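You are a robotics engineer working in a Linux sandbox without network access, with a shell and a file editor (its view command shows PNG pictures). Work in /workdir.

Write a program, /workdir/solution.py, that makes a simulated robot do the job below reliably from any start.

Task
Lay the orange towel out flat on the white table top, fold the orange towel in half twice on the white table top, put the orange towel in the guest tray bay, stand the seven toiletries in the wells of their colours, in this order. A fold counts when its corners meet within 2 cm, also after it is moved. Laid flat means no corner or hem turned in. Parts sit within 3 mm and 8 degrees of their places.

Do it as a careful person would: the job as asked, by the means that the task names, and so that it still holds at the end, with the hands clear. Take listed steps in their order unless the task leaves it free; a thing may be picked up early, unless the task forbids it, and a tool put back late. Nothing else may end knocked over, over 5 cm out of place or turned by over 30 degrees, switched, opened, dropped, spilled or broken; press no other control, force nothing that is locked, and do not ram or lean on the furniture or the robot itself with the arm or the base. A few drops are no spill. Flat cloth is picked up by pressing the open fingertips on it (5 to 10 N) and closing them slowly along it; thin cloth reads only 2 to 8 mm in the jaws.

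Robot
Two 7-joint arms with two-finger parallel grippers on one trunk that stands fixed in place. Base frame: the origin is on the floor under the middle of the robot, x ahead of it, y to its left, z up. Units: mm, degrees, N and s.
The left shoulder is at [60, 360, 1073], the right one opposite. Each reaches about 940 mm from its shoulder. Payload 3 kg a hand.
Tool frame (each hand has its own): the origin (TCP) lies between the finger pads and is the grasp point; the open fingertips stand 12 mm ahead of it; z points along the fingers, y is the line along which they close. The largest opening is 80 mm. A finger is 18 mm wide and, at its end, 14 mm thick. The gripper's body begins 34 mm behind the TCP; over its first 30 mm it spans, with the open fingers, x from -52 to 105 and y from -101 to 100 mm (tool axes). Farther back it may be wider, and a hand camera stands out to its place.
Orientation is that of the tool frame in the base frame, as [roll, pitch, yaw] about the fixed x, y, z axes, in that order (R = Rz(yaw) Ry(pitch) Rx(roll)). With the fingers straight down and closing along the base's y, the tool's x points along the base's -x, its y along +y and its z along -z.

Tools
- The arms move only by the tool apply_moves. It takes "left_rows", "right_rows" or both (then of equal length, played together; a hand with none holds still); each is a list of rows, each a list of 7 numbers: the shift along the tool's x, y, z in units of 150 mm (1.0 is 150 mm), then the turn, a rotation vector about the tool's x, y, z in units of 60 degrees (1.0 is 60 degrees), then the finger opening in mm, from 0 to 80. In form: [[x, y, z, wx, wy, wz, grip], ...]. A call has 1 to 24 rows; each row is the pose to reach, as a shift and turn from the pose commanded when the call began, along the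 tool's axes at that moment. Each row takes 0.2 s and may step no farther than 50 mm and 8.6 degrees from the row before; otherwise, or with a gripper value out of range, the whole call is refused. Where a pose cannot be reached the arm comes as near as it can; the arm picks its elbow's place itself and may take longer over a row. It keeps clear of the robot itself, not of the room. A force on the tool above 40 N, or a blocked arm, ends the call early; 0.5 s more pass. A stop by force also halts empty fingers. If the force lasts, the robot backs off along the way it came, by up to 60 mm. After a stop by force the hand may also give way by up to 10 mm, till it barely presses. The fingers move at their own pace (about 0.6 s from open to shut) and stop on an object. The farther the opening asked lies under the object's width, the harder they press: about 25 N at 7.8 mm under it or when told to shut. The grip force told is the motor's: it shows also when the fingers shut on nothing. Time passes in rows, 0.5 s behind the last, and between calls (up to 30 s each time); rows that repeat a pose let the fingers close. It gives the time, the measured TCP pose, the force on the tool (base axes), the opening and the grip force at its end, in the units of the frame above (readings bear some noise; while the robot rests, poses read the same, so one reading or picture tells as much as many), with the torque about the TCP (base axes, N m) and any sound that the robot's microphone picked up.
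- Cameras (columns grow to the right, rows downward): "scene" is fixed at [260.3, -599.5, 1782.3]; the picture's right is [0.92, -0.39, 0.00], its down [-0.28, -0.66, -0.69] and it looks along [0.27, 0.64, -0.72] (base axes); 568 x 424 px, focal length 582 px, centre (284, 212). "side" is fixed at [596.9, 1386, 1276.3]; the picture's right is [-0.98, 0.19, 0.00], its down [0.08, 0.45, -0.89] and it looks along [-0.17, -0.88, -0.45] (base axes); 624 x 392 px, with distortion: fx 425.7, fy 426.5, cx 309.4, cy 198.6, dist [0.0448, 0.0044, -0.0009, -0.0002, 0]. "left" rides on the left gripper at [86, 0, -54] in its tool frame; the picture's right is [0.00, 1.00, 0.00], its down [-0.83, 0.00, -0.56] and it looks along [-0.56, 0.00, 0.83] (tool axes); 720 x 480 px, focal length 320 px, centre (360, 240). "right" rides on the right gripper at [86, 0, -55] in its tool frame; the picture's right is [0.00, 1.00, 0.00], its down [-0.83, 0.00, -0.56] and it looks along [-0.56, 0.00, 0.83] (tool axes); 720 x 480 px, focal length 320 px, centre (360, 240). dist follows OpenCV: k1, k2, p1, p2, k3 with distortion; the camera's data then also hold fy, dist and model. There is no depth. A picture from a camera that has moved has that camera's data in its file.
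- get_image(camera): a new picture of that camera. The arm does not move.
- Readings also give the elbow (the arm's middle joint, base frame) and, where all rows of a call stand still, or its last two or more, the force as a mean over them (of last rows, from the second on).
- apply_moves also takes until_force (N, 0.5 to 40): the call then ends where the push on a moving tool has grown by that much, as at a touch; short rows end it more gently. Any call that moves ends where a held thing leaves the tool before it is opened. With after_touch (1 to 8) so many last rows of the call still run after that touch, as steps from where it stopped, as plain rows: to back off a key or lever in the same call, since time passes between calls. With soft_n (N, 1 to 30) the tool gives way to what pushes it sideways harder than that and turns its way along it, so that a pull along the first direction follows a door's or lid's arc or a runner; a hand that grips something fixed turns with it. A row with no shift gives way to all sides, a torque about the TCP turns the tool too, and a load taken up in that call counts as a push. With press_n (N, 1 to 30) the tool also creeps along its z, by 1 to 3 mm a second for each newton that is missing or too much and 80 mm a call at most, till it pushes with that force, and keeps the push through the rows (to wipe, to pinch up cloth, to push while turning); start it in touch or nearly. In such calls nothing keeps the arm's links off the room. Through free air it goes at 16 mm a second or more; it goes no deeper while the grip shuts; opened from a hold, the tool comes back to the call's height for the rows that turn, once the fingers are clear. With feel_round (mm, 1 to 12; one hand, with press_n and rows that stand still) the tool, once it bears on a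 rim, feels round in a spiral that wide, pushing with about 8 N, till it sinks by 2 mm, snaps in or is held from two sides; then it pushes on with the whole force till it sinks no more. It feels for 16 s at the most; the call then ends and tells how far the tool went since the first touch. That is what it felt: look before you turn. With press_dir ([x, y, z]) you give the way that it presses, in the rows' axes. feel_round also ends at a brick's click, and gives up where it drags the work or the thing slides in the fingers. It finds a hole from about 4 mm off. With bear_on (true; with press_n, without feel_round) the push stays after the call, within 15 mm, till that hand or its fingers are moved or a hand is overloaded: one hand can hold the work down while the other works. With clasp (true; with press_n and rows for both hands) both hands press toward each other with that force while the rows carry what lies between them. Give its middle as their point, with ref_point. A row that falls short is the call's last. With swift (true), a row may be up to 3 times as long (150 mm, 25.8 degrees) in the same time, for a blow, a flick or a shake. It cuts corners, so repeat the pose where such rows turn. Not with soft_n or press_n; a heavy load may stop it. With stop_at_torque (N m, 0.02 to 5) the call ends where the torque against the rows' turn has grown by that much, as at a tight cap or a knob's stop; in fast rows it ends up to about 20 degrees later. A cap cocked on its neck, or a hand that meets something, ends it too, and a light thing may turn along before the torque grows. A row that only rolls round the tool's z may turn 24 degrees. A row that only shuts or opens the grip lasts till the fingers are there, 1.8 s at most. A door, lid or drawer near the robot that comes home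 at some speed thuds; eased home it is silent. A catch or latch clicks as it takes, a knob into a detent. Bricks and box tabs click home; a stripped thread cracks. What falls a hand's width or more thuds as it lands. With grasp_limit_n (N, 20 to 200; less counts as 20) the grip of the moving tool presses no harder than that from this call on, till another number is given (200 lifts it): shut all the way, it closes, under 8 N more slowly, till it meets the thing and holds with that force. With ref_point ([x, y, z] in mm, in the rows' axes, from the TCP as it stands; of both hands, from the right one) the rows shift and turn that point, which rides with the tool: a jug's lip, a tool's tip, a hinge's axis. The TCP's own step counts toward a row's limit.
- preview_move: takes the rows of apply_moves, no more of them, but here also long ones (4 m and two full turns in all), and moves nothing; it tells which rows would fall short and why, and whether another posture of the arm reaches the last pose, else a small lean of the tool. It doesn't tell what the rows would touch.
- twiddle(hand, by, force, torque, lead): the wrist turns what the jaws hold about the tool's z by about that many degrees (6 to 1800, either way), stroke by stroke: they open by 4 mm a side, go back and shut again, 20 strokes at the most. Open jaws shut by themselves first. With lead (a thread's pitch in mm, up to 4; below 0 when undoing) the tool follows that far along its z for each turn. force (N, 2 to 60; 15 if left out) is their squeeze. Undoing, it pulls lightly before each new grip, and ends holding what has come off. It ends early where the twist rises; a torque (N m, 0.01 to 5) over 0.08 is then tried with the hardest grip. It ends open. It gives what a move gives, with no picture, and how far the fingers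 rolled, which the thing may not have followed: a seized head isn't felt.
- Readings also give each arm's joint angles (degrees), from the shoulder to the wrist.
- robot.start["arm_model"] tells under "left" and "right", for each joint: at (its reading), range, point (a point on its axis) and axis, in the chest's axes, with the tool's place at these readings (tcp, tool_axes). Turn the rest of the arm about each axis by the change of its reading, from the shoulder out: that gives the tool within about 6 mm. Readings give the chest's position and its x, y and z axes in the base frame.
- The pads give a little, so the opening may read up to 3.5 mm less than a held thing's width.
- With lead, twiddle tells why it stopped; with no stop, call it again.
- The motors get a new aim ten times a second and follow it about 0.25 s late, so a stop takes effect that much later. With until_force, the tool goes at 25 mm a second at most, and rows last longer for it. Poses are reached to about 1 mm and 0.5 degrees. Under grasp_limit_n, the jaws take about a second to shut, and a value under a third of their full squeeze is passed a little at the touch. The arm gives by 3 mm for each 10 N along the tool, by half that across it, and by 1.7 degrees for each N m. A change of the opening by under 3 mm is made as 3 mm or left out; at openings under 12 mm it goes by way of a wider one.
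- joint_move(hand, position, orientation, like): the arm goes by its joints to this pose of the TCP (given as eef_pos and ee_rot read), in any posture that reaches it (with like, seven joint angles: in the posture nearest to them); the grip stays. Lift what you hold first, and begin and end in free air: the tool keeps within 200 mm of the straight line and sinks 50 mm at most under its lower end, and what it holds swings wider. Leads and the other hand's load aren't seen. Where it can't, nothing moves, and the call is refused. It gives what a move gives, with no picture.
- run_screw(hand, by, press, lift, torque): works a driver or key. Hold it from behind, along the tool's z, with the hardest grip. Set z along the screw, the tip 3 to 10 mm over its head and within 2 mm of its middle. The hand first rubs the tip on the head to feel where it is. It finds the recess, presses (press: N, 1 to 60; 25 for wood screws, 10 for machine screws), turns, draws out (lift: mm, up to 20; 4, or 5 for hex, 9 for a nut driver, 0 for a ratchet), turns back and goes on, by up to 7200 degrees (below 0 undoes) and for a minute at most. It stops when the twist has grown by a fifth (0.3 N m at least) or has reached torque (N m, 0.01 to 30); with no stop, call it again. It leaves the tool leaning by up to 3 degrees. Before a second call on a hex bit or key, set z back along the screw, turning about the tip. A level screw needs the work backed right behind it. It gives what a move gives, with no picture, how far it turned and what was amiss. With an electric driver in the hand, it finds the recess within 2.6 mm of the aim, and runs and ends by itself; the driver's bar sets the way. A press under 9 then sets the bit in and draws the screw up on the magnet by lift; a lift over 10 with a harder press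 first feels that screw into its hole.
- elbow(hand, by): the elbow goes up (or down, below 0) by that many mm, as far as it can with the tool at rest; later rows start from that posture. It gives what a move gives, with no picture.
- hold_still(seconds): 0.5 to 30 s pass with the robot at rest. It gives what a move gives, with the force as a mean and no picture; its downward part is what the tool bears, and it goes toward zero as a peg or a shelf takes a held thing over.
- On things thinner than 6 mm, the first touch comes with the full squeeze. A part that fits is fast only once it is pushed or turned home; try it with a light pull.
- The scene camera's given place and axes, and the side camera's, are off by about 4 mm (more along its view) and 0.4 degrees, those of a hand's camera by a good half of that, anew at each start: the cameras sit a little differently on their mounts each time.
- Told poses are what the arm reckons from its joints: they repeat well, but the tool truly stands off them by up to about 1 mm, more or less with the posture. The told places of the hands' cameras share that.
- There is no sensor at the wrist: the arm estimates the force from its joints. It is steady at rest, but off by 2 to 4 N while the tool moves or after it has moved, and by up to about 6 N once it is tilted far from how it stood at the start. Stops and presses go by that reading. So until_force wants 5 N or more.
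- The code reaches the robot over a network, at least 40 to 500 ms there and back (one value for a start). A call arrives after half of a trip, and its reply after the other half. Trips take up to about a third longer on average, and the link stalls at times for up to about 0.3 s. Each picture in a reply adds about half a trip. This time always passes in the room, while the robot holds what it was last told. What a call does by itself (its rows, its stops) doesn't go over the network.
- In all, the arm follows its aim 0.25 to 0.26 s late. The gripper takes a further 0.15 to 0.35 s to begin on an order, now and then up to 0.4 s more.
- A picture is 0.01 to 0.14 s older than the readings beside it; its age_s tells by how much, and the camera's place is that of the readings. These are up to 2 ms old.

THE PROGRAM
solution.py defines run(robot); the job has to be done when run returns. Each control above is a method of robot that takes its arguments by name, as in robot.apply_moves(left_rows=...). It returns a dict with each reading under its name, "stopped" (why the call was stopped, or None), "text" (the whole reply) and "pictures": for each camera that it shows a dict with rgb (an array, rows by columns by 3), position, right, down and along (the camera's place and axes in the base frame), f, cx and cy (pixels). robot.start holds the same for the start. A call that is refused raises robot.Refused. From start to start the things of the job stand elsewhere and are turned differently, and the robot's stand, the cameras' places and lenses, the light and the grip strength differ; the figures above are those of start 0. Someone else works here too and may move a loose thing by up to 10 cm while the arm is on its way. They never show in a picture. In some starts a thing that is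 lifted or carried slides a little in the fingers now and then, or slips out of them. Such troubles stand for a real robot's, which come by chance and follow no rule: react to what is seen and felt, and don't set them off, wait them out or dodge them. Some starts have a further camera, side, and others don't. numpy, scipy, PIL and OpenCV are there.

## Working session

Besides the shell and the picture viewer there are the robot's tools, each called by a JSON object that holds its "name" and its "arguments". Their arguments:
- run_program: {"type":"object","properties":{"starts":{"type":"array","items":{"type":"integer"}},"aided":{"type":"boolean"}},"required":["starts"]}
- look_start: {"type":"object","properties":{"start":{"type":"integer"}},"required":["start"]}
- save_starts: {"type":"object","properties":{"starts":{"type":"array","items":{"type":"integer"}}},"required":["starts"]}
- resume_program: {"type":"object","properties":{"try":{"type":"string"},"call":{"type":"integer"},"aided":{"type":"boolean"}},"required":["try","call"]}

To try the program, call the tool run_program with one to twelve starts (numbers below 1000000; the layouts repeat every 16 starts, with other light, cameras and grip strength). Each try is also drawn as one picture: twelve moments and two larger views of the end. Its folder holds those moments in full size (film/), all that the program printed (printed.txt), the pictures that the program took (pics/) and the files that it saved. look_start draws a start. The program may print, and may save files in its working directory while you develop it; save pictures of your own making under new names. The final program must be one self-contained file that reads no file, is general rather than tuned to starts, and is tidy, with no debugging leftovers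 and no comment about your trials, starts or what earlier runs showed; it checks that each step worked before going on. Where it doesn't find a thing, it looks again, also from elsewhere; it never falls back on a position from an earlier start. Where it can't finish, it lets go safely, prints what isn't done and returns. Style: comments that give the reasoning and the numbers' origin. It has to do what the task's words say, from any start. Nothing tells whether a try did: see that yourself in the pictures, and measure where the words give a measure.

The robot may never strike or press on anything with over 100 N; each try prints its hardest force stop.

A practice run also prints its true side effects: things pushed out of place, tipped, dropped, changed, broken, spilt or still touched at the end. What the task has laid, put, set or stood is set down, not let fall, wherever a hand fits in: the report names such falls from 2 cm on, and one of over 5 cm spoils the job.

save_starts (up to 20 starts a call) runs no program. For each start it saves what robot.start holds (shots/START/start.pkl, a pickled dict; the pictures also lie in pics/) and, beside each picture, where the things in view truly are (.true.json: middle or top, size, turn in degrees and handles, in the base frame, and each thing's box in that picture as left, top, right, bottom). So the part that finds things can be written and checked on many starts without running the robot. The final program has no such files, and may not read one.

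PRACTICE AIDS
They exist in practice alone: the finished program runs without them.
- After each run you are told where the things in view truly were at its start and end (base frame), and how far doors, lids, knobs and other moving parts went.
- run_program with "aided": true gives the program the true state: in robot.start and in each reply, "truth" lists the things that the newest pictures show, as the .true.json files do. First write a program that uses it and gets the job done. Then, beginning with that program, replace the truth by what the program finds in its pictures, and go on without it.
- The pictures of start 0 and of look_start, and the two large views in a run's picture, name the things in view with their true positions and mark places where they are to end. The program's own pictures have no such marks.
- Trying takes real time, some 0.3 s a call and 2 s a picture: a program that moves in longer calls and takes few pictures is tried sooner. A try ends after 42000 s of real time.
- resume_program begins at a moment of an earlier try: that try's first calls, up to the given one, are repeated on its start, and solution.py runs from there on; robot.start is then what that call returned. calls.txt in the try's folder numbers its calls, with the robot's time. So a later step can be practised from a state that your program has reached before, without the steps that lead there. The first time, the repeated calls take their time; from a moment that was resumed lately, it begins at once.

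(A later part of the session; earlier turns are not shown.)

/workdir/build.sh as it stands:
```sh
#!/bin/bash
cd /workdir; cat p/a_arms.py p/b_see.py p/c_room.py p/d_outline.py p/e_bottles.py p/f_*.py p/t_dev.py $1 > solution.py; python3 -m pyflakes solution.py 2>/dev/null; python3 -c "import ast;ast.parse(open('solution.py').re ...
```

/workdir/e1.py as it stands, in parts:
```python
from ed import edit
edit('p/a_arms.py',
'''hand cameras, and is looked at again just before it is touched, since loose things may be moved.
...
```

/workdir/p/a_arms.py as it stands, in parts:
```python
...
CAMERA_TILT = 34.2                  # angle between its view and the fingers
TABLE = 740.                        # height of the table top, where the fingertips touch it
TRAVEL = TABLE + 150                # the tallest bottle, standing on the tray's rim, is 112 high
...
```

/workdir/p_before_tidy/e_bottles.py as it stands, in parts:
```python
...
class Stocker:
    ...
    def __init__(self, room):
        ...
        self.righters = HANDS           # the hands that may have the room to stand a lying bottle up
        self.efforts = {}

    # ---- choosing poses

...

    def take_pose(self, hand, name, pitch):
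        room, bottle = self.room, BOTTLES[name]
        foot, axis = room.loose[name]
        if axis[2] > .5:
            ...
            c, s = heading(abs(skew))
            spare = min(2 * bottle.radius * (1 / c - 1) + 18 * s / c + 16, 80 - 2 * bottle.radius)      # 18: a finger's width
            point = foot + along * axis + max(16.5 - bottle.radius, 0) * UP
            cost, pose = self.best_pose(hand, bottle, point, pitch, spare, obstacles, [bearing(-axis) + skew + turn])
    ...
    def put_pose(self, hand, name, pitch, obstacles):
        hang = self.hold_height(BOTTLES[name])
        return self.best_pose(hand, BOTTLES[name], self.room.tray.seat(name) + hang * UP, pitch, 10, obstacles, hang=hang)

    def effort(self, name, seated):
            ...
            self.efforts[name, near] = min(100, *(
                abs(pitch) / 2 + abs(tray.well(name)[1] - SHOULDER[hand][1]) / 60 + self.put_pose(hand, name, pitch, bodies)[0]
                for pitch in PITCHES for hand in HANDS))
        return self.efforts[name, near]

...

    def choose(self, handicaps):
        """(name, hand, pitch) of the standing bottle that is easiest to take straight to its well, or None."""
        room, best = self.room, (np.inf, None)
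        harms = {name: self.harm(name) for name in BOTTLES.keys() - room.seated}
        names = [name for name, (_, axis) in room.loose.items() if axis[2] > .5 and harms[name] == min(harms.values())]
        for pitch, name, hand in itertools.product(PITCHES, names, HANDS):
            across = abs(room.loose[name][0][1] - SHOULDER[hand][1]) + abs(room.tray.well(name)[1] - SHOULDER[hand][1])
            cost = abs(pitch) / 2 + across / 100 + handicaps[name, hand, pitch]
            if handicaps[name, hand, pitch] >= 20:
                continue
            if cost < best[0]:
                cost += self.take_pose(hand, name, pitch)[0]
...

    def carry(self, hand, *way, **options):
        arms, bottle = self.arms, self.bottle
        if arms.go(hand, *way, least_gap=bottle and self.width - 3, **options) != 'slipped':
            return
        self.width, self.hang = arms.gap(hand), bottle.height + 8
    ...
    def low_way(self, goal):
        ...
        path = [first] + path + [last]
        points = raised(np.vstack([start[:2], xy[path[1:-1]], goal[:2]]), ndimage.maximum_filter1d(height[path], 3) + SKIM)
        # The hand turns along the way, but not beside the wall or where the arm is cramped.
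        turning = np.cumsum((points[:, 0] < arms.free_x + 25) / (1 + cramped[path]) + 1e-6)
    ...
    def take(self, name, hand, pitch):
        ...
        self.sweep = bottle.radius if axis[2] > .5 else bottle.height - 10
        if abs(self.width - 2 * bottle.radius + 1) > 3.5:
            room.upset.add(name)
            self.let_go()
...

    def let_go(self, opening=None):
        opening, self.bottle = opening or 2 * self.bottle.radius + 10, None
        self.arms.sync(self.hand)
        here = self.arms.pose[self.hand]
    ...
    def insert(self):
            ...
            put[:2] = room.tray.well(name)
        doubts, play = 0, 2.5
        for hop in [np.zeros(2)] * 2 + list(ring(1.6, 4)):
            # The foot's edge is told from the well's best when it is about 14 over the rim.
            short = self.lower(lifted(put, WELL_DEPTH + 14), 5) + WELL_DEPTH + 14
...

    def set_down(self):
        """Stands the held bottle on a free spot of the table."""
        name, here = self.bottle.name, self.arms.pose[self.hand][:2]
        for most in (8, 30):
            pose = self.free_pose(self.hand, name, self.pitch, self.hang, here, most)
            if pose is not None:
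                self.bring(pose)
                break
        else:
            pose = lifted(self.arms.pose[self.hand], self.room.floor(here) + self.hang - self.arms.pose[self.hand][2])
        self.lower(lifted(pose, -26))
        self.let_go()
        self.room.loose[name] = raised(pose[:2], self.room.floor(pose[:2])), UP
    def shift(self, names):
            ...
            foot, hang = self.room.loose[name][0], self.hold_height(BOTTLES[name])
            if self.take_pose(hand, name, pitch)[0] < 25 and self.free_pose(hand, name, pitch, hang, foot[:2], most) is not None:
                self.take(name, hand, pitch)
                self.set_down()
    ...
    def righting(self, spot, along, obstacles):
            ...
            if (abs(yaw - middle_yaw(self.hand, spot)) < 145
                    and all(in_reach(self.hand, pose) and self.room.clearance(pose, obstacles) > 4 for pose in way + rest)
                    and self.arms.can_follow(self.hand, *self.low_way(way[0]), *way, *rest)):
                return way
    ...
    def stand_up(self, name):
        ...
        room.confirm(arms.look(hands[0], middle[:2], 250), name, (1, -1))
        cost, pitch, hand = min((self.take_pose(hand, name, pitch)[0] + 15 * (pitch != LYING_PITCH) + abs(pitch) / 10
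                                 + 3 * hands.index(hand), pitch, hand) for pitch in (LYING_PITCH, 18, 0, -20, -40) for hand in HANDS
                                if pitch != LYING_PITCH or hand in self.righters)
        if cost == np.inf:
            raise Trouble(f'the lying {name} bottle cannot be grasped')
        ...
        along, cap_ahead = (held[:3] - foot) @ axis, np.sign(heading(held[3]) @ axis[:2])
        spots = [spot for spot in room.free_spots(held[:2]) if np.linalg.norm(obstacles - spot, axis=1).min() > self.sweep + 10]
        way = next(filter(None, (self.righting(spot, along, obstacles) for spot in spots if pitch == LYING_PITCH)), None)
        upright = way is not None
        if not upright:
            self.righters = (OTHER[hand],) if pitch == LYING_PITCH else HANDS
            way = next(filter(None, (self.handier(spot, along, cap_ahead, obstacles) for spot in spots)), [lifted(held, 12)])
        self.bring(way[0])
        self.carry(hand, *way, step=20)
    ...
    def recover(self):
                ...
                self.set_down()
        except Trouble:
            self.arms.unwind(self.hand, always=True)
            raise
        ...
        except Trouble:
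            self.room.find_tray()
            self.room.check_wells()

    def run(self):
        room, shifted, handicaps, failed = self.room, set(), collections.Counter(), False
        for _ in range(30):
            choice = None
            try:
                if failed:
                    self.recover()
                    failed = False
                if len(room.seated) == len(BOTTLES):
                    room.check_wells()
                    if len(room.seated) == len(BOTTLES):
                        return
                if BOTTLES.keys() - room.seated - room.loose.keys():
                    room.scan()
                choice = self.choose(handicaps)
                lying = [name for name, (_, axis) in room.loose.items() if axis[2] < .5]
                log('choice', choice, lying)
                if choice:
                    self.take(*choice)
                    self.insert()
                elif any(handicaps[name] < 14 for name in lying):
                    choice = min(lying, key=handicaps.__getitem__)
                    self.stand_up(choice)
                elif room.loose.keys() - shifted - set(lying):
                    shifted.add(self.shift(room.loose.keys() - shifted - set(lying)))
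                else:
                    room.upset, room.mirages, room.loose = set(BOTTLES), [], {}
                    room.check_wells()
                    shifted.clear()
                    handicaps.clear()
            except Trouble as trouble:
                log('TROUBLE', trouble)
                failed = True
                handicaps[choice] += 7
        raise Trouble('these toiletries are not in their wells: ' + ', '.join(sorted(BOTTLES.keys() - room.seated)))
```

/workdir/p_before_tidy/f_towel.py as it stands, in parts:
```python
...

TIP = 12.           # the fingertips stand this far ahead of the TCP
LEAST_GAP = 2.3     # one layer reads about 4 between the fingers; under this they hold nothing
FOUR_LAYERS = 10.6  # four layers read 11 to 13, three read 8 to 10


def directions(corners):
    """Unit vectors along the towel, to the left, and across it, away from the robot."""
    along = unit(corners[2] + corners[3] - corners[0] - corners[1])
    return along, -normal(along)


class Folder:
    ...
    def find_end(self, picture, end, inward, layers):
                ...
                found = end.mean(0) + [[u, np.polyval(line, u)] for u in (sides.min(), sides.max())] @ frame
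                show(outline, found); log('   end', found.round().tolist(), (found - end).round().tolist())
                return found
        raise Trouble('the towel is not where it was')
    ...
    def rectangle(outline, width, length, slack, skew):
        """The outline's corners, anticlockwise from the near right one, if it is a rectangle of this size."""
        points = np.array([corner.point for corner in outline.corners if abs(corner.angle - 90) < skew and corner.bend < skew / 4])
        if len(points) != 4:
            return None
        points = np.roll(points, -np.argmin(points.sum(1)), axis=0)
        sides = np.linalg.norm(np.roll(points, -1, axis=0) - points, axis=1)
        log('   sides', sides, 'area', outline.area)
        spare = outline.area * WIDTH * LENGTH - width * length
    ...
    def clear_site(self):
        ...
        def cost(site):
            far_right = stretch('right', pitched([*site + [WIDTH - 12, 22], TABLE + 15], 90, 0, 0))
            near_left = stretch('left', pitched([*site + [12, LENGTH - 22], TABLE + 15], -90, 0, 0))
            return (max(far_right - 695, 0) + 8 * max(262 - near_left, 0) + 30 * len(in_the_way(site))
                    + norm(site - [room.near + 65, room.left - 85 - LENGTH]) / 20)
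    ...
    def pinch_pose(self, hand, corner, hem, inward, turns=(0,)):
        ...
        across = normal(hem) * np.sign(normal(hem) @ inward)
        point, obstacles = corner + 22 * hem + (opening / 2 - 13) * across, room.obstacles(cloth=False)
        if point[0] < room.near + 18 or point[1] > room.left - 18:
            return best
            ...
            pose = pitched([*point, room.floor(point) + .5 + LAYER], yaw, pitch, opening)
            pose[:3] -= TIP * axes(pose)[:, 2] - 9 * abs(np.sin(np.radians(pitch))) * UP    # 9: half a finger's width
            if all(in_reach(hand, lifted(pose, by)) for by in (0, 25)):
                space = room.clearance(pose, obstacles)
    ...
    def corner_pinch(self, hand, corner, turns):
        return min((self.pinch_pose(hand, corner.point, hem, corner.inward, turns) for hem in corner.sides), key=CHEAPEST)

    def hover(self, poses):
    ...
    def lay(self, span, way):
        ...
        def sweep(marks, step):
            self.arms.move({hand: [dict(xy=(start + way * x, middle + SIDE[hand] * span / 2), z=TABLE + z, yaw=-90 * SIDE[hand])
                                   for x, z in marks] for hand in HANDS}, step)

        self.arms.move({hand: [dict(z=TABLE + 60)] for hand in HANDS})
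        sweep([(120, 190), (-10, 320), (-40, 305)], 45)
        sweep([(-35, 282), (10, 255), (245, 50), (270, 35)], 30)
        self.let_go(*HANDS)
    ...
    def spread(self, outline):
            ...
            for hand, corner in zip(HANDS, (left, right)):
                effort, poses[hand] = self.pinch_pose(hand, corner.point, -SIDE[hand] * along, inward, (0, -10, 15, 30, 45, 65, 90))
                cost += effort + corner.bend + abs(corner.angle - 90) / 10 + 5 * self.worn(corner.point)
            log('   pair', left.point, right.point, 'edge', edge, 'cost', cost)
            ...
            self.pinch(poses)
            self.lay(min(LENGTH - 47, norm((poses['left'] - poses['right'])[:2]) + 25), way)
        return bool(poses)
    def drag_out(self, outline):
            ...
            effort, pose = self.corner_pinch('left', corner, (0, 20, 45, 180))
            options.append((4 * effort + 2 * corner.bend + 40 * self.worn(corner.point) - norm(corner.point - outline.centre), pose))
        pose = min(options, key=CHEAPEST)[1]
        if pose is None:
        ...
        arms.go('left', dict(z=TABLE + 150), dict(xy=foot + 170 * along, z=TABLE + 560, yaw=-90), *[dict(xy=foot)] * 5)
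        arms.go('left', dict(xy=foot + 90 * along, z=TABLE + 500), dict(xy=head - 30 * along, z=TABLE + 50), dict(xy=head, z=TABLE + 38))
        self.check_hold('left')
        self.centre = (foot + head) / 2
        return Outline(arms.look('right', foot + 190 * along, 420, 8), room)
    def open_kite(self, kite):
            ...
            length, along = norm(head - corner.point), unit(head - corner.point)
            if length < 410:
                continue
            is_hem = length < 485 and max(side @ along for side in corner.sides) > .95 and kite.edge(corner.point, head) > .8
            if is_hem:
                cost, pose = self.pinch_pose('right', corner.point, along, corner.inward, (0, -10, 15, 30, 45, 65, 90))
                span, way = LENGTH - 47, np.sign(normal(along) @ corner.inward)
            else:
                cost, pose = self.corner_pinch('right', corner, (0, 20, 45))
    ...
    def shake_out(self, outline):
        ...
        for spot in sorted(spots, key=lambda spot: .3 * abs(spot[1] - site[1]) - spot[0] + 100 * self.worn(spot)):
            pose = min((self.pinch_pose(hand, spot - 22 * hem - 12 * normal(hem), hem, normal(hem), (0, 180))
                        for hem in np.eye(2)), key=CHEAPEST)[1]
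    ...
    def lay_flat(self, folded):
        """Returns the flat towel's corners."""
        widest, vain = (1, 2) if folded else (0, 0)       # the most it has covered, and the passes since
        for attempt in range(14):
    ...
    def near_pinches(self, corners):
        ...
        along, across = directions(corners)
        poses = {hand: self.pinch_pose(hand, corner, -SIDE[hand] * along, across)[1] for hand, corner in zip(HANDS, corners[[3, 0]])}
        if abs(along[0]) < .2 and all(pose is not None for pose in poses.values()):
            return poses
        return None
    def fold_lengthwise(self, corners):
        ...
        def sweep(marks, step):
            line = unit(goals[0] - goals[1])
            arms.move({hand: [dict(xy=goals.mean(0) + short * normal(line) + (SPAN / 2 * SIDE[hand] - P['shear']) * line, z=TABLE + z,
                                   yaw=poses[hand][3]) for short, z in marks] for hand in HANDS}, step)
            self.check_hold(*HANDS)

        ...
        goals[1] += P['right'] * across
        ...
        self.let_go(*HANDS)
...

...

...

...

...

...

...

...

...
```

```bash
cd /workdir && cat > e2.py <<'EOF'
from ed import edit
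edit('p/e_bottles.py',
'''        self.efforts = {}

''',
'''        self.efforts = {}               # results of effort(), which is slow

''',
'''    def take_pose(self, hand, name, pitch):
''',
'''    def take_pose(self, hand, name, pitch):
        """(cost, pose) for grasping a loose bottle; the pose is None if there is no room for it."""
''',
'''            spare = min(2 * bottle.radius * (1 / c - 1) + 18 * s / c + 16, 80 - 2 * bottle.radius)      # 18: a finger's width
''',
'''            spare = min(2 * bottle.radius * (1 / c - 1) + FINGER_WIDTH * s / c + 16, 80 - 2 * bottle.radius)
''',
'''        hang = self.hold_height(BOTTLES[name])
        return self.best_pose(hand, BOTTLES[name], self.room.tray.seat(name) + hang * UP, pitch, 10, obstacles, hang=hang)
''',
'''        """(cost, pose) for holding a bottle in its well."""
        hang = self.hold_height(BOTTLES[name])
        point = self.room.tray.seat(name) + hang * UP
        return self.best_pose(hand, BOTTLES[name], point, pitch, 10, obstacles, hang=hang)
''',
'''                abs(pitch) / 2 + abs(tray.well(name)[1] - SHOULDER[hand][1]) / 60 + self.put_pose(hand, name, pitch, bodies)[0]
                for pitch in PITCHES for hand in HANDS))
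''',
'''                abs(pitch) / 2 + abs(tray.well(name)[1] - SHOULDER[hand][1]) / 60
                + self.put_pose(hand, name, pitch, bodies)[0] for pitch in PITCHES for hand in HANDS))
''',
'''        """(name, hand, pitch) of the standing bottle that is easiest to take straight to its well, or None."""
''',
'''        """(name, hand, pitch) of the standing bottle that is easiest to take straight to its well, or None.

        Each setback makes its choice dearer, and the third one rules it out.
        """
''',
'''            across = abs(room.loose[name][0][1] - SHOULDER[hand][1]) + abs(room.tray.well(name)[1] - SHOULDER[hand][1])
            cost = abs(pitch) / 2 + across / 100 + handicaps[name, hand, pitch]
            if handicaps[name, hand, pitch] >= 20:
                continue
''',
'''            across = abs(room.loose[name][0][1] - SHOULDER[hand][1]) + abs(room.tray.well(name)[1] - SHOULDER[hand][1])
            cost = abs(pitch) / 2 + across / 100 + 7 * setbacks[name, hand, pitch]
            if setbacks[name, hand, pitch] > 2:
                continue
''',
'''    def choose(self, handicaps):
''',
'''    def choose(self, setbacks):
''',
'''    def carry(self, hand, *way, **options):
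        arms, bottle = self.arms, self.bottle
''',
'''    def carry(self, hand, *way, **options):
        """Moves the hand, and watches the opening: every cap but the jar's is 7 narrower than its body."""
        arms, bottle = self.arms, self.bottle
''',
'''        points = raised(np.vstack([start[:2], xy[path[1:-1]], goal[:2]]), ndimage.maximum_filter1d(height[path], 3) + SKIM)
''',
'''        points = np.vstack([start[:2], xy[path[1:-1]], goal[:2]])
        points = raised(points, ndimage.maximum_filter1d(height[path], 3) + SKIM)
''',
'''        if abs(self.width - 2 * bottle.radius + 1) > 3.5:
''',
'''        if abs(self.width - 2 * bottle.radius + 1) > 3.5:       # the pads give by about 1
''',
'''    def let_go(self, opening=None):
''',
'''    def let_go(self, opening=None):
        """Eases the push, opens by 5 a side, which fits between seated bottles, and draws the fingers off."""
''',
'''        doubts, play = 0, 2.5
''',
'''        doubts, play = 0, 2.5
        # If looking twice hasn't found the well, spots round the aim are tried, a little more than the play apart.
''',
'''            if self.take_pose(hand, name, pitch)[0] < 25 and self.free_pose(hand, name, pitch, hang, foot[:2], most) is not None:
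''',
'''            if (self.take_pose(hand, name, pitch)[0] < 25
                    and self.free_pose(hand, name, pitch, hang, foot[:2], most) is not None):
''',
'''                    and all(in_reach(self.hand, pose) and self.room.clearance(pose, obstacles) > 4 for pose in way + rest)
''',
'''                    and all(in_reach(self.hand, p) and self.room.clearance(p, obstacles) > 4 for p in way + rest)
''',
'''        cost, pitch, hand = min((self.take_pose(hand, name, pitch)[0] + 15 * (pitch != LYING_PITCH) + abs(pitch) / 10
                                 + 3 * hands.index(hand), pitch, hand) for pitch in (LYING_PITCH, 18, 0, -20, -40) for hand in HANDS
                                if pitch != LYING_PITCH or hand in self.righters)
''',
'''        grasps = [(LYING_PITCH, hand) for hand in self.righters] + list(itertools.product((18, 0, -20, -40), HANDS))
        cost, pitch, hand = min((self.take_pose(hand, name, pitch)[0] + 15 * (pitch != LYING_PITCH) + abs(pitch) / 10
                                 + 3 * hands.index(hand), pitch, hand) for pitch, hand in grasps)
''',
'''        spots = [spot for spot in room.free_spots(held[:2]) if np.linalg.norm(obstacles - spot, axis=1).min() > self.sweep + 10]
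        way = next(filter(None, (self.righting(spot, along, obstacles) for spot in spots if pitch == LYING_PITCH)), None)
        upright = way is not None
''',
'''        spots = [spot for spot in room.free_spots(held[:2])
                 if np.linalg.norm(obstacles - spot, axis=1).min() > self.sweep + 10]
        ways = (self.righting(spot, along, obstacles) for spot in spots if pitch == LYING_PITCH)
        way = next(filter(None, ways), None)
        upright = way is not None
''',
'''            way = next(filter(None, (self.handier(spot, along, cap_ahead, obstacles) for spot in spots)), [lifted(held, 12)])
''',
'''            ways = (self.handier(spot, along, cap_ahead, obstacles) for spot in spots)
            way = next(filter(None, ways), [lifted(held, 12)])
''',
'''        self.lower(lifted(pose, -26))
''',
'''        self.lower(lifted(pose, -26))       # the table stops it; the margin is for a bottle that has slid up
''',
)
s = open('p/e_bottles.py').read()
s = s[:s.index('    def run(self):')] + '''    def run(self):
        """Takes one step after another till a picture shows all seven in their wells; that leaves room for setbacks."""
        room, shifted, setbacks, failed, searches = self.room, set(), collections.Counter(), False, 0
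        for _ in range(36):
            choice = None
            try:
                if failed:
                    self.recover()
                    failed = False
                if len(room.seated) == len(BOTTLES):
                    room.check_wells()
                    if len(room.seated) == len(BOTTLES):
                        return
                if BOTTLES.keys() - room.seated - room.loose.keys():
                    room.scan()
                # A fallen bottle comes first, since the hand has less room beside the tray with each one seated.
                lying = sorted((name for name, (_, axis) in room.loose.items() if axis[2] < .5), key=setbacks.__getitem__)
                choice = None if lying and not setbacks[lying[0]] else self.choose(setbacks)
                log('choice', choice, lying)
                if choice:
                    self.take(*choice)
                    self.insert()
                elif lying and setbacks[lying[0]] < 3:
                    choice = lying[0]
                    self.stand_up(choice)
                elif room.loose.keys() - shifted - set(lying):
                    shifted.add(self.shift(sorted(room.loose.keys() - shifted - set(lying))))
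                elif searches < 3:      # nothing is left to try with what is known, so all is looked for afresh
                    searches += 1
                    room.upset, room.mirages, room.loose = set(BOTTLES), [], {}
                    room.check_wells()
                    shifted.clear()
                    setbacks.clear()
                else:
                    break
            except Trouble as trouble:
                log('TROUBLE', trouble)
                failed = True
                setbacks[choice] += 1
        raise Trouble('these toiletries are not in their wells: ' + ', '.join(sorted(BOTTLES.keys() - room.seated)))
'''
s = s.replace('''                lying = sorted((name for name, (_, axis) in room.loose.items() if axis[2] < .5), key=setbacks.__getitem__)
''', '''                lying = [name for name, (_, axis) in room.loose.items() if axis[2] < .5]
                lying.sort(key=setbacks.__getitem__)
''')
open('p/e_bottles.py', 'w').write(s)

edit('p/a_arms.py', '''TABLE = 740. ''', '''TIP, FINGER_WIDTH, FINGER_THICKNESS = 12., 18., 14.     # the fingertips stand TIP ahead of the TCP
TABLE = 740. ''')
edit('p/f_towel.py',
'''TIP = 12.           # the fingertips stand this far ahead of the TCP
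''', '',
'''FOUR_LAYERS = 10.6  # four layers read 11 to 13, three read 8 to 10
''',
'''FOUR_LAYERS = 10.6  # four layers read 11 to 13, three read 8 to 10
INSET = 22.         # of a pinch from its corner, so that a whole finger's width is on the cloth with some to spare

# How an end of the folded towel is scooped up: `offset` from the side that has the towel's own corners, `bite` from
# the end (deep enough for a layer that ends short), the stack's height under a fingertip, and how far both
# fingers are pushed down. The arm gives by 3 for 10 N, the most with which cloth is to be pressed.
Scoop = collections.namedtuple('Scoop', 'layers offset bite step push')
STRIP, PACKET = Scoop(2, 55, 42, 5.5, 3), Scoop(4, 55, 54, 12.5, 3.5)
''',
'''        """The outline's corners, anticlockwise from the near right one, if it is a rectangle of this size."""
        points = np.array([corner.point for corner in outline.corners if abs(corner.angle - 90) < skew and corner.bend < skew / 4])
''',
'''        """The outline's corners, anticlockwise from the near right one, if it is a rectangle of this size.

        A turned-in corner would be blunt or double, and a turned-in hem would make the sides short.
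        """
        points = np.array([corner.point for corner in outline.corners
                           if abs(corner.angle - 90) < skew and corner.bend < skew / 4])
''',
'''                show(outline, found); log(''', '''                show(outline, found)
                log(''',
'''            far_right = stretch('right', pitched([*site + [WIDTH - 12, 22], TABLE + 15], 90, 0, 0))
            near_left = stretch('left', pitched([*site + [12, LENGTH - 22], TABLE + 15], -90, 0, 0))
''',
'''            far_right = stretch('right', pitched([*site + [WIDTH - 12, INSET], TABLE + 15], 90, 0, 0))
            near_left = stretch('left', pitched([*site + [12, LENGTH - INSET], TABLE + 15], -90, 0, 0))
''',
'''        point, obstacles = corner + 22 * hem + (opening / 2 - 13) * across, room.obstacles(cloth=False)
''',
'''        point, obstacles = corner + INSET * hem + (opening / 2 - 13) * across, room.obstacles(cloth=False)
''',
'''            pose[:3] -= TIP * axes(pose)[:, 2] - 9 * abs(np.sin(np.radians(pitch))) * UP    # 9: half a finger's width
''',
'''            pose[:3] -= TIP * axes(pose)[:, 2] - FINGER_WIDTH / 2 * abs(np.sin(np.radians(pitch))) * UP
''',
'''        return min((self.pinch_pose(hand, corner.point, hem, corner.inward, turns) for hem in corner.sides), key=CHEAPEST)
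''',
'''        options = (self.pinch_pose(hand, corner.point, hem, corner.inward, turns) for hem in corner.sides)
        return min(options, key=CHEAPEST)
''',
'''            self.arms.move({hand: [dict(xy=(start + way * x, middle + SIDE[hand] * span / 2), z=TABLE + z, yaw=-90 * SIDE[hand])
                                   for x, z in marks] for hand in HANDS}, step)

        self.arms.move({hand: [dict(z=TABLE + 60)] for hand in HANDS})
''',
'''            self.arms.move({hand: [dict(xy=(start + way * x, middle + SIDE[hand] * span / 2), z=TABLE + z,
                                        yaw=-90 * SIDE[hand]) for x, z in marks] for hand in HANDS}, step)

        # Some 280 of the towel's width hang under the pinches; the first sweep lifts that clear of the table.
        self.arms.move({hand: [dict(z=TABLE + 60)] for hand in HANDS})
''',
'''                effort, poses[hand] = self.pinch_pose(hand, corner.point, -SIDE[hand] * along, inward, (0, -10, 15, 30, 45, 65, 90))
''',
'''                effort, poses[hand] = self.pinch_pose(hand, corner.point, -SIDE[hand] * along, inward, HEM_TURNS)
''',
'''                cost, pose = self.pinch_pose('right', corner.point, along, corner.inward, (0, -10, 15, 30, 45, 65, 90))
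                span, way = LENGTH - 47, np.sign(normal(along) @ corner.inward)
''',
'''                cost, pose = self.pinch_pose('right', corner.point, along, corner.inward, HEM_TURNS)
                span, way = HEM_SPAN, np.sign(normal(along) @ corner.inward)
''',
'''            self.lay(min(LENGTH - 47, norm(''', '''            self.lay(min(HEM_SPAN, norm(''',
'''
# How an end of the folded''',
'''HEM_SPAN = LENGTH - 2 * INSET - 3           # between two pinches on a long hem that is straight but not taut
HEM_TURNS = (0, -10, 15, 30, 45, 65, 90)    # of a pinch away from square to its hem, if the wrist needs that

# How an end of the folded''',
'''            options.append((4 * effort + 2 * corner.bend + 40 * self.worn(corner.point) - norm(corner.point - outline.centre), pose))
''',
'''            cost = 4 * effort + 2 * corner.bend + 40 * self.worn(corner.point) - norm(corner.point - outline.centre)
            options.append((cost, pose))
''',
'''        arms.go('left', dict(xy=foot + 90 * along, z=TABLE + 500), dict(xy=head - 30 * along, z=TABLE + 50), dict(xy=head, z=TABLE + 38))
''',
'''        arms.go('left', dict(xy=foot + 90 * along, z=TABLE + 500), dict(xy=head - 30 * along, z=TABLE + 50),
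                dict(xy=head, z=TABLE + 38))
''',
'''            if length < 410:
                continue
            is_hem = length < 485 and max(side @ along for side in corner.sides) > .95 and kite.edge(corner.point, head) > .8
''',
'''            if length < 410:        # from the pinch, a long hem ends 455 away and the diagonal 530
                continue
            is_hem = (length < 485 and max(side @ along for side in corner.sides) > .95
                      and kite.edge(corner.point, head) > .8)
''',
'''spot - 22 * hem - 12 * normal(hem)''', '''spot - INSET * hem - 12 * normal(hem)''',
'''        """Returns the flat towel's corners."""
''',
'''        """Looks and improves till the towel is flat; returns its corners. Passes that gain nothing mean a fold."""
''',
'''        poses = {hand: self.pinch_pose(hand, corner, -SIDE[hand] * along, across)[1] for hand, corner in zip(HANDS, corners[[3, 0]])}
''',
'''        poses = {hand: self.pinch_pose(hand, corner, -SIDE[hand] * along, across)[1]
                 for hand, corner in zip(HANDS, corners[[3, 0]])}
''',
'''            line = unit(goals[0] - goals[1])
            arms.move({hand: [dict(xy=goals.mean(0) + short * normal(line) + (SPAN / 2 * SIDE[hand] - P['shear']) * line, z=TABLE + z,
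                                   yaw=poses[hand][3]) for short, z in marks] for hand in HANDS}, step)
''',
'''            # The hem hangs slack by 8, so that it doesn't spring when let go. This layer will have the shorter way
            # round the second fold, by about 10; setting it 5 to the right shares that between its two ends.
            line = unit(goals[0] - goals[1])
            ends = {hand: goals.mean(0) + ((HEM_SPAN - 8) / 2 * SIDE[hand] - 5) * line for hand in HANDS}
            arms.move({hand: [dict(xy=ends[hand] + short * normal(line), z=TABLE + z, yaw=poses[hand][3])
                              for short, z in marks] for hand in HANDS}, step)
''',
'''        goals[1] += P['right'] * across
''',
'''        goals[1] += 6 * across                          # measured: the right corner lands 6 shorter than the left
''',
'''        if np.abs(sides - [width + 8, length + 4]).max() > 22 or fill < .85:
''',
'''        # A fold's bulge adds a few millimetres; corners that are 20 apart add that much to the box.
        if np.abs(sides - [width + 8, length + 4]).max() > 22 or fill < .85:
''',
'''        lean = np.degrees(np.arcsin(step / (max(opening, 36) + 14)))       # a fingertip is 14 thick
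''',
'''        lean = np.degrees(np.arcsin(step / (max(opening, 36) + FINGER_THICKNESS)))
''',
'''    def scoop(self, hand, end, inward, offset, bite, layers):
        """Takes all the layers at an end of the folded towel, `offset` from its far corner, `bite` deep.
''',
'''    def scoop(self, hand, end, inward, how):
        """Takes all the layers at an end of the folded towel.
''',
'''        arms, step, opening = self.arms, P['step%d' % layers], bite + 16

        def pose(opening):
            tip = raised(end[1] + offset * unit(end[0] - end[1]) + bite * inward, TABLE + step - P['push%d' % layers])
            return self.astride(tip, inward, wrap(2 * bearing(normal(inward))) / 2, opening, step)

        self.hover({hand: pose(opening)})
        end = self.find_end(arms.picture(hand), end, inward, layers + 1)
        arms.go(hand, *[lifted(pose(opening), by + P['push%d' % layers]) for by in (73, 38, 18, 10, 6, 4)])     # ever more slowly
        shut = lifted(pose(5 * layers), 0, 0)
''',
'''        arms, opening, narrow = self.arms, how.bite + 16, 5 * how.layers

        def pose(opening):
            tip = end[1] + how.offset * unit(end[0] - end[1]) + how.bite * inward
            yaw = wrap(2 * bearing(normal(inward))) / 2
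            return self.astride(raised(tip, TABLE + how.step - how.push), inward, yaw, opening, how.step)

        self.hover({hand: pose(opening)})
        end = self.find_end(arms.picture(hand), end, inward, how.layers + 1)
        arms.go(hand, *[lifted(pose(opening), by + how.push) for by in (73, 38, 18, 10, 6, 4)])     # ever more slowly
''',
'''                arms.go(hand, *[lifted(pose(gap), by) for by in np.linspace(P['push%d' % layers] + 2, 0, 4)], *map(pose, np.arange(gap - 4, 5 * layers, -4)))
                break
        arms.go(hand, shut, shut, shut)
        self.check_hold(hand, layers=layers)
''',
'''                arms.go(hand, *[lifted(pose(gap), by) for by in np.linspace(how.push + 2, 0, 4)],
                        *map(pose, np.arange(gap - 4, narrow, -4)))
                break
        arms.go(hand, *[lifted(pose(narrow), 0, 0)] * 3)
        self.check_hold(hand, layers=how.layers)
''',
'''        arms.go(hand, *[self.astride(tip, inward, yaw, grip, step) for grip in np.linspace(arms.gap(hand) + 8, opening, 6)])
''',
'''        grips = np.linspace(arms.gap(hand) + 8, opening, 6)
        arms.go(hand, *[self.astride(tip, inward, yaw, grip, step) for grip in grips])
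''',
'''        offset, bite = P['off2'], P['bite2']
        self.scoop('left', corners[[3, 2]], -along, offset, bite, 2)
''',
'''        self.scoop('left', corners[[3, 2]], -along, STRIP)
''',
'''        # The towel's own corners are all on the far side, so that is where the ends have to meet.
        goal = end[1] - (offset - P['wide']) * across + (bite + P['short']) * along
        arms.go('left', *[dict(xy=goal + short * along, z=TABLE + z) for short, z in ((185, 175), (75, 115), (8, 50))], step=30)
        self.check_hold('left', layers=2)
        self.set_down('left', raised(goal, TABLE + P['z2']), along, bite + 16, 3)
''',
'''        # The towel's own corners are all on the far side, so that is where the ends have to meet.
        # The hems come down about 2 short of where the finger puts them, both ways.
        goal = end[1] - (STRIP.offset - 2) * across + (STRIP.bite - 2) * along
        arc = (185, 175), (75, 115), (8, 50)        # within half the length, so that the lying half stays put
        arms.go('left', *[dict(xy=goal + short * along, z=TABLE + z) for short, z in arc], step=30)
        self.check_hold('left', layers=2)
        self.set_down('left', raised(goal, TABLE + 22), along, STRIP.bite + 16, 3)      # just over four loose layers
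''',
'''        offset, bite = P['off4'], P['bite4']
        room.find_tray()
        self.scoop('right', corners[:2], inward, offset, bite, 4)
        here = arms.pose['right'][:2]
        arms.go('right', dict(xy=here + 10 * inward, z=TABLE + 60, lean=15 * inward),
                dict(xy=here + 50 * inward, z=TABLE + 140, lean=10 * inward), dict(xy=here + 90 * inward, z=TABLE + 260), step=30)
        out = heading(room.tray.angle) * np.sign(heading(room.tray.angle)[0])
        bay = room.tray.point(Tray.BAY) + (WIDTH / 4 - offset - 5) * normal(out)
''',
'''        room.find_tray()
        self.scoop('right', corners[:2], inward, PACKET)
        here = arms.pose['right'][:2]
        # The packet is 240 long, some 200 of which hang under the fingers.
        arms.go('right', dict(xy=here + 10 * inward, z=TABLE + 60, lean=15 * inward),
                dict(xy=here + 50 * inward, z=TABLE + 140, lean=10 * inward),
                dict(xy=here + 90 * inward, z=TABLE + 260), step=30)
        out = heading(room.tray.angle) * np.sign(heading(room.tray.angle)[0])
        bay = room.tray.point(Tray.BAY) + (WIDTH / 4 - PACKET.offset - 5) * normal(out)
''',
'''        arms.go('right', dict(xy=(bay[0] - 100, here[1]), z=TABLE + 270, yaw=bearing(out) + 90), dict(xy=bay - 100 * out), step=30)
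        arms.go('right', *[dict(xy=bay + x * out, z=TABLE + z) for x, z in ((-140, 225), (-100, 185), (20, 95), (42, 75))], step=20)
''',
'''        arms.go('right', dict(xy=(bay[0] - 100, here[1]), z=TABLE + 270, yaw=bearing(out) + 90),
                dict(xy=bay - 100 * out), step=30)
        # The fold touches down just inside the bay's near end; the hand then sinks about as fast as it advances.
        descent = (-140, 225), (-100, 185), (20, 95), (42, 75)
        arms.go('right', *[dict(xy=bay + x * out, z=TABLE + z) for x, z in descent], step=20)
''',
'''        # The corners hang some 25 under the fingers; touching the floor before the hems have unrolled would curl them.
        self.set_down('right', raised(bay + P['end4'] * out, Tray.FLOOR + P['z4']), -out, bite + 8, 0)
''',
'''        # The corners hang some 25 under the fingers; touching down before the hems have unrolled would curl them.
        self.set_down('right', raised(bay + 56 * out, Tray.FLOOR + 58), -out, PACKET.bite + 8, 0)
''',
'''                print(f'Starting over, since {trouble}.'); log('TROUBLE', trouble)
''',
'''                print(f'Starting the towel over, since {trouble}.')
                log('TROUBLE', trouble)
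''',
)
s = open('p/f_towel.py').read()
s = s[:s.index('def run(robot):')] + '''def run(robot):
    room = Room(Arms(robot))
    stocker = Stocker(room)
    try:
        room.survey()
        # The toiletries don't depend on the towel, so they are seen to even if it had to be given up.
        for worker in (Folder(room, stocker), stocker):
            try:
                worker.run()
            except Trouble as trouble:
                print(f'Not done: {trouble}.')
                with contextlib.suppress(Trouble):
                    worker.recover()
    except Trouble as trouble:
        print(f'Nothing is done: {trouble}.')
    if stocker.bottle:      # parking opens the hand, high over the table
        with contextlib.suppress(Trouble):
            stocker.set_down(here=True)
    for hand in HANDS:
        with contextlib.suppress(Trouble):
            room.arms.park(hand)
'''
open('p/f_towel.py', 'w').write(s)
edit('p/e_bottles.py',
'''    def set_down(self):
        """Stands the held bottle on a free spot of the table."""
        name, here = self.bottle.name, self.arms.pose[self.hand][:2]
        for most in (8, 30):
            pose = self.free_pose(self.hand, name, self.pitch, self.hang, here, most)
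            if pose is not None:
                self.bring(pose)
                break
        else:
            pose = lifted(self.arms.pose[self.hand], self.room.floor(here) + self.hang - self.arms.pose[self.hand][2])
''',
'''    def set_down(self, here=False):
        """Stands the held bottle on a free spot of the table or, as a last resort, where the hand is."""
        name, start = self.bottle.name, self.arms.pose[self.hand]
        for most in () if here else (8, 30):
            pose = self.free_pose(self.hand, name, self.pitch, self.hang, start[:2], most)
            if pose is not None:
                self.bring(pose)
                break
        else:
            pose = lifted(start, self.room.floor(start[:2]) + self.hang - start[2])
''')
EOF
python3 e2.py && cat > final.sh <<'EOF'
#!/bin/bash
# the final build: the parts without their logging lines
cd /workdir; cat p/a_arms.py p/b_see.py p/c_room.py p/d_outline.py p/e_bottles.py p/f_towel.py | python3 -c "
import sys,re
s=''.join(l for l in sys.stdin if not re.match(r'\s*(log|show)\(',l))
s=re.sub(r'\n+(\n# ------)',r'\n\n\1',s)
s=re.sub(r'except Trouble as trouble:\n((?:(?!.*\btrouble\b).*\n){2})',r'except Trouble:\n\1',s)
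open('${1:-solution.py}','w').write(s)"
python3 -m pyflakes ${1:-solution.py}; python3 -c "import ast;ast.parse(open('${1:-solution.py}').read())"; awk 'length>120{print FNR": "length": "$0}' ${1:-solution.py}; grep -n "SPY\|P\[" ${1:-solution.py}
EOF
chmod +x final.sh; ./final.sh /tmp/final.py; grep -n -A2 "except Trouble" /tmp/final.py | head -80; grep -n "handicaps\|\.choose" *.py p/t_*.py | head
```

```text
716:        score = self.match(picture, feet, UP[None], .7, (0, 2)) * (1 - wooden)
1412:        except Trouble:
1413-            self.arms.unwind(self.hand, always=True)
1414-            raise
--
1417:        except Trouble:
1418-            self.room.find_tray()
1419-            self.room.check_wells()
--
1456:            except Trouble:
1457-                failed = True
1458-                setbacks[choice] += 1
--
1582:            except Trouble:
1583-                self.stocker.recover()
1584-                room.scan()
--
1795:            except Trouble:
1796-                self.recover()
1797-        raise Trouble('the towel could not be laid flat')
--
1949:            except Trouble as trouble:
1950-                print(f'Starting the towel over, since {trouble}.')
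1951-                self.recover()
--
1966:            except Trouble as trouble:
1967-                print(f'Not done: {trouble}.')
1968-                with contextlib.suppress(Trouble):
--
1970:    except Trouble as trouble:
1971-        print(f'Nothing is done: {trouble}.')
1972-    if stocker.bottle:      # parking opens the hand, high over the table
e2.py:40:            cost = abs(pitch) / 2 + across / 100 + handicaps[name, hand, pitch]
e2.py:41:            if handicaps[name, hand, pitch] >= 20:
e2.py:49:'''    def choose(self, handicaps):
e2.py:134:                choice = None if lying and not setbacks[lying[0]] else self.choose(setbacks)
solution.py:1052:    def choose(self, handicaps):
solution.py:1059:            cost = abs(pitch) / 2 + across / 100 + handicaps[name, hand, pitch]
solution.py:1060:            if handicaps[name, hand, pitch] >= 20:
solution.py:1367:        room, shifted, handicaps, failed = self.room, set(), collections.Counter(), False
solution.py:1380:                choice = self.choose(handicaps)
solution.py:1386:                elif any(handicaps[name] < 14 for name in lying):
python3.13: No module named pyflakes
```

```bash
cd /workdir && cat > lint.py <<'EOF'
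import sys, symtable, builtins, ast, re
src = open(sys.argv[1]).read()
top = symtable.symtable(src, 'f', 'exec')
defined = {s.get_name() for s in top.get_symbols() if s.is_assigned() or s.is_imported() or s.is_namespace()} | set(dir(builtins))
def walk(t):
    for s in t.get_symbols():
        if s.is_global() and s.is_referenced() and s.get_name() not in defined: print('undefined', s.get_name(), 'in', t.get_name())
        if t.get_type() == 'function' and s.is_local() and s.is_assigned() and not s.is_referenced() and not s.is_parameter() and s.get_name() != '_':
            def used(c): return any(x.get_name() == s.get_name() and x.is_free() for x in c.get_symbols())
            if not any(used(c) for c in t.get_children()): print('unused', s.get_name(), 'in', t.get_name())
    for c in t.get_children(): walk(c)
walk(top)
for n in ast.walk(ast.parse(src)):
    if isinstance(n, ast.FunctionDef) and len(re.findall(r'\b%s\b' % n.name, src)) < 2: print('never called', n.name)
for s in top.get_symbols():
    if len(re.findall(r'\b%s\b' % s.get_name(), src)) < 2: print('once', s.get_name())
EOF
sed -i 's/python3 -m pyflakes ${1:-solution.py};/python3 lint.py ${1:-solution.py};/' final.sh
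sed -i 's/python3 -m pyflakes solution.py 2>\/dev\/null;/python3 lint.py solution.py | grep undefined;/' build.sh
python3 - <<'EOF'
from ed import edit
edit('p/b_see.py', '''        score = self.match(picture, feet, UP[None], .7, (0, 2)) * (1 - wooden)
''','''        score = self.match(picture, feet, UP[None], .7, (0, 2)) * (1 - wooden)
''')
EOF
./final.sh /tmp/final.py; sed -n 716p /tmp/final.py | cat -A | cut -c1-200; wc -l /tmp/final.py
```

```text
unused last in plan
unused i in plan
unused rest in move
unused half in finger_boxes
unused share in mount
unused masks in find
unused i in find
unused foot in edges
unused top in edges
unused x in survey
unused y in survey
unused height in survey
unused run in __init__
unused harms in choose
unused points in find_corners
unused across in near_pinches
unused along in fold_lengthwise
unused line in sweep
unused ends in sweep
once Exception
716:        score = self.match(picture, feet, UP[None], .7, (0, 2)) * (1 - wooden)
        score = self.match(picture, feet, UP[None], .7, (0, 2)) * (1 - wooden)$
1977 /tmp/final.py
```

```bash
cd /workdir && ./build.sh p/t_full.py && wc -l solution.py
```

```text
2058 solution.py
```

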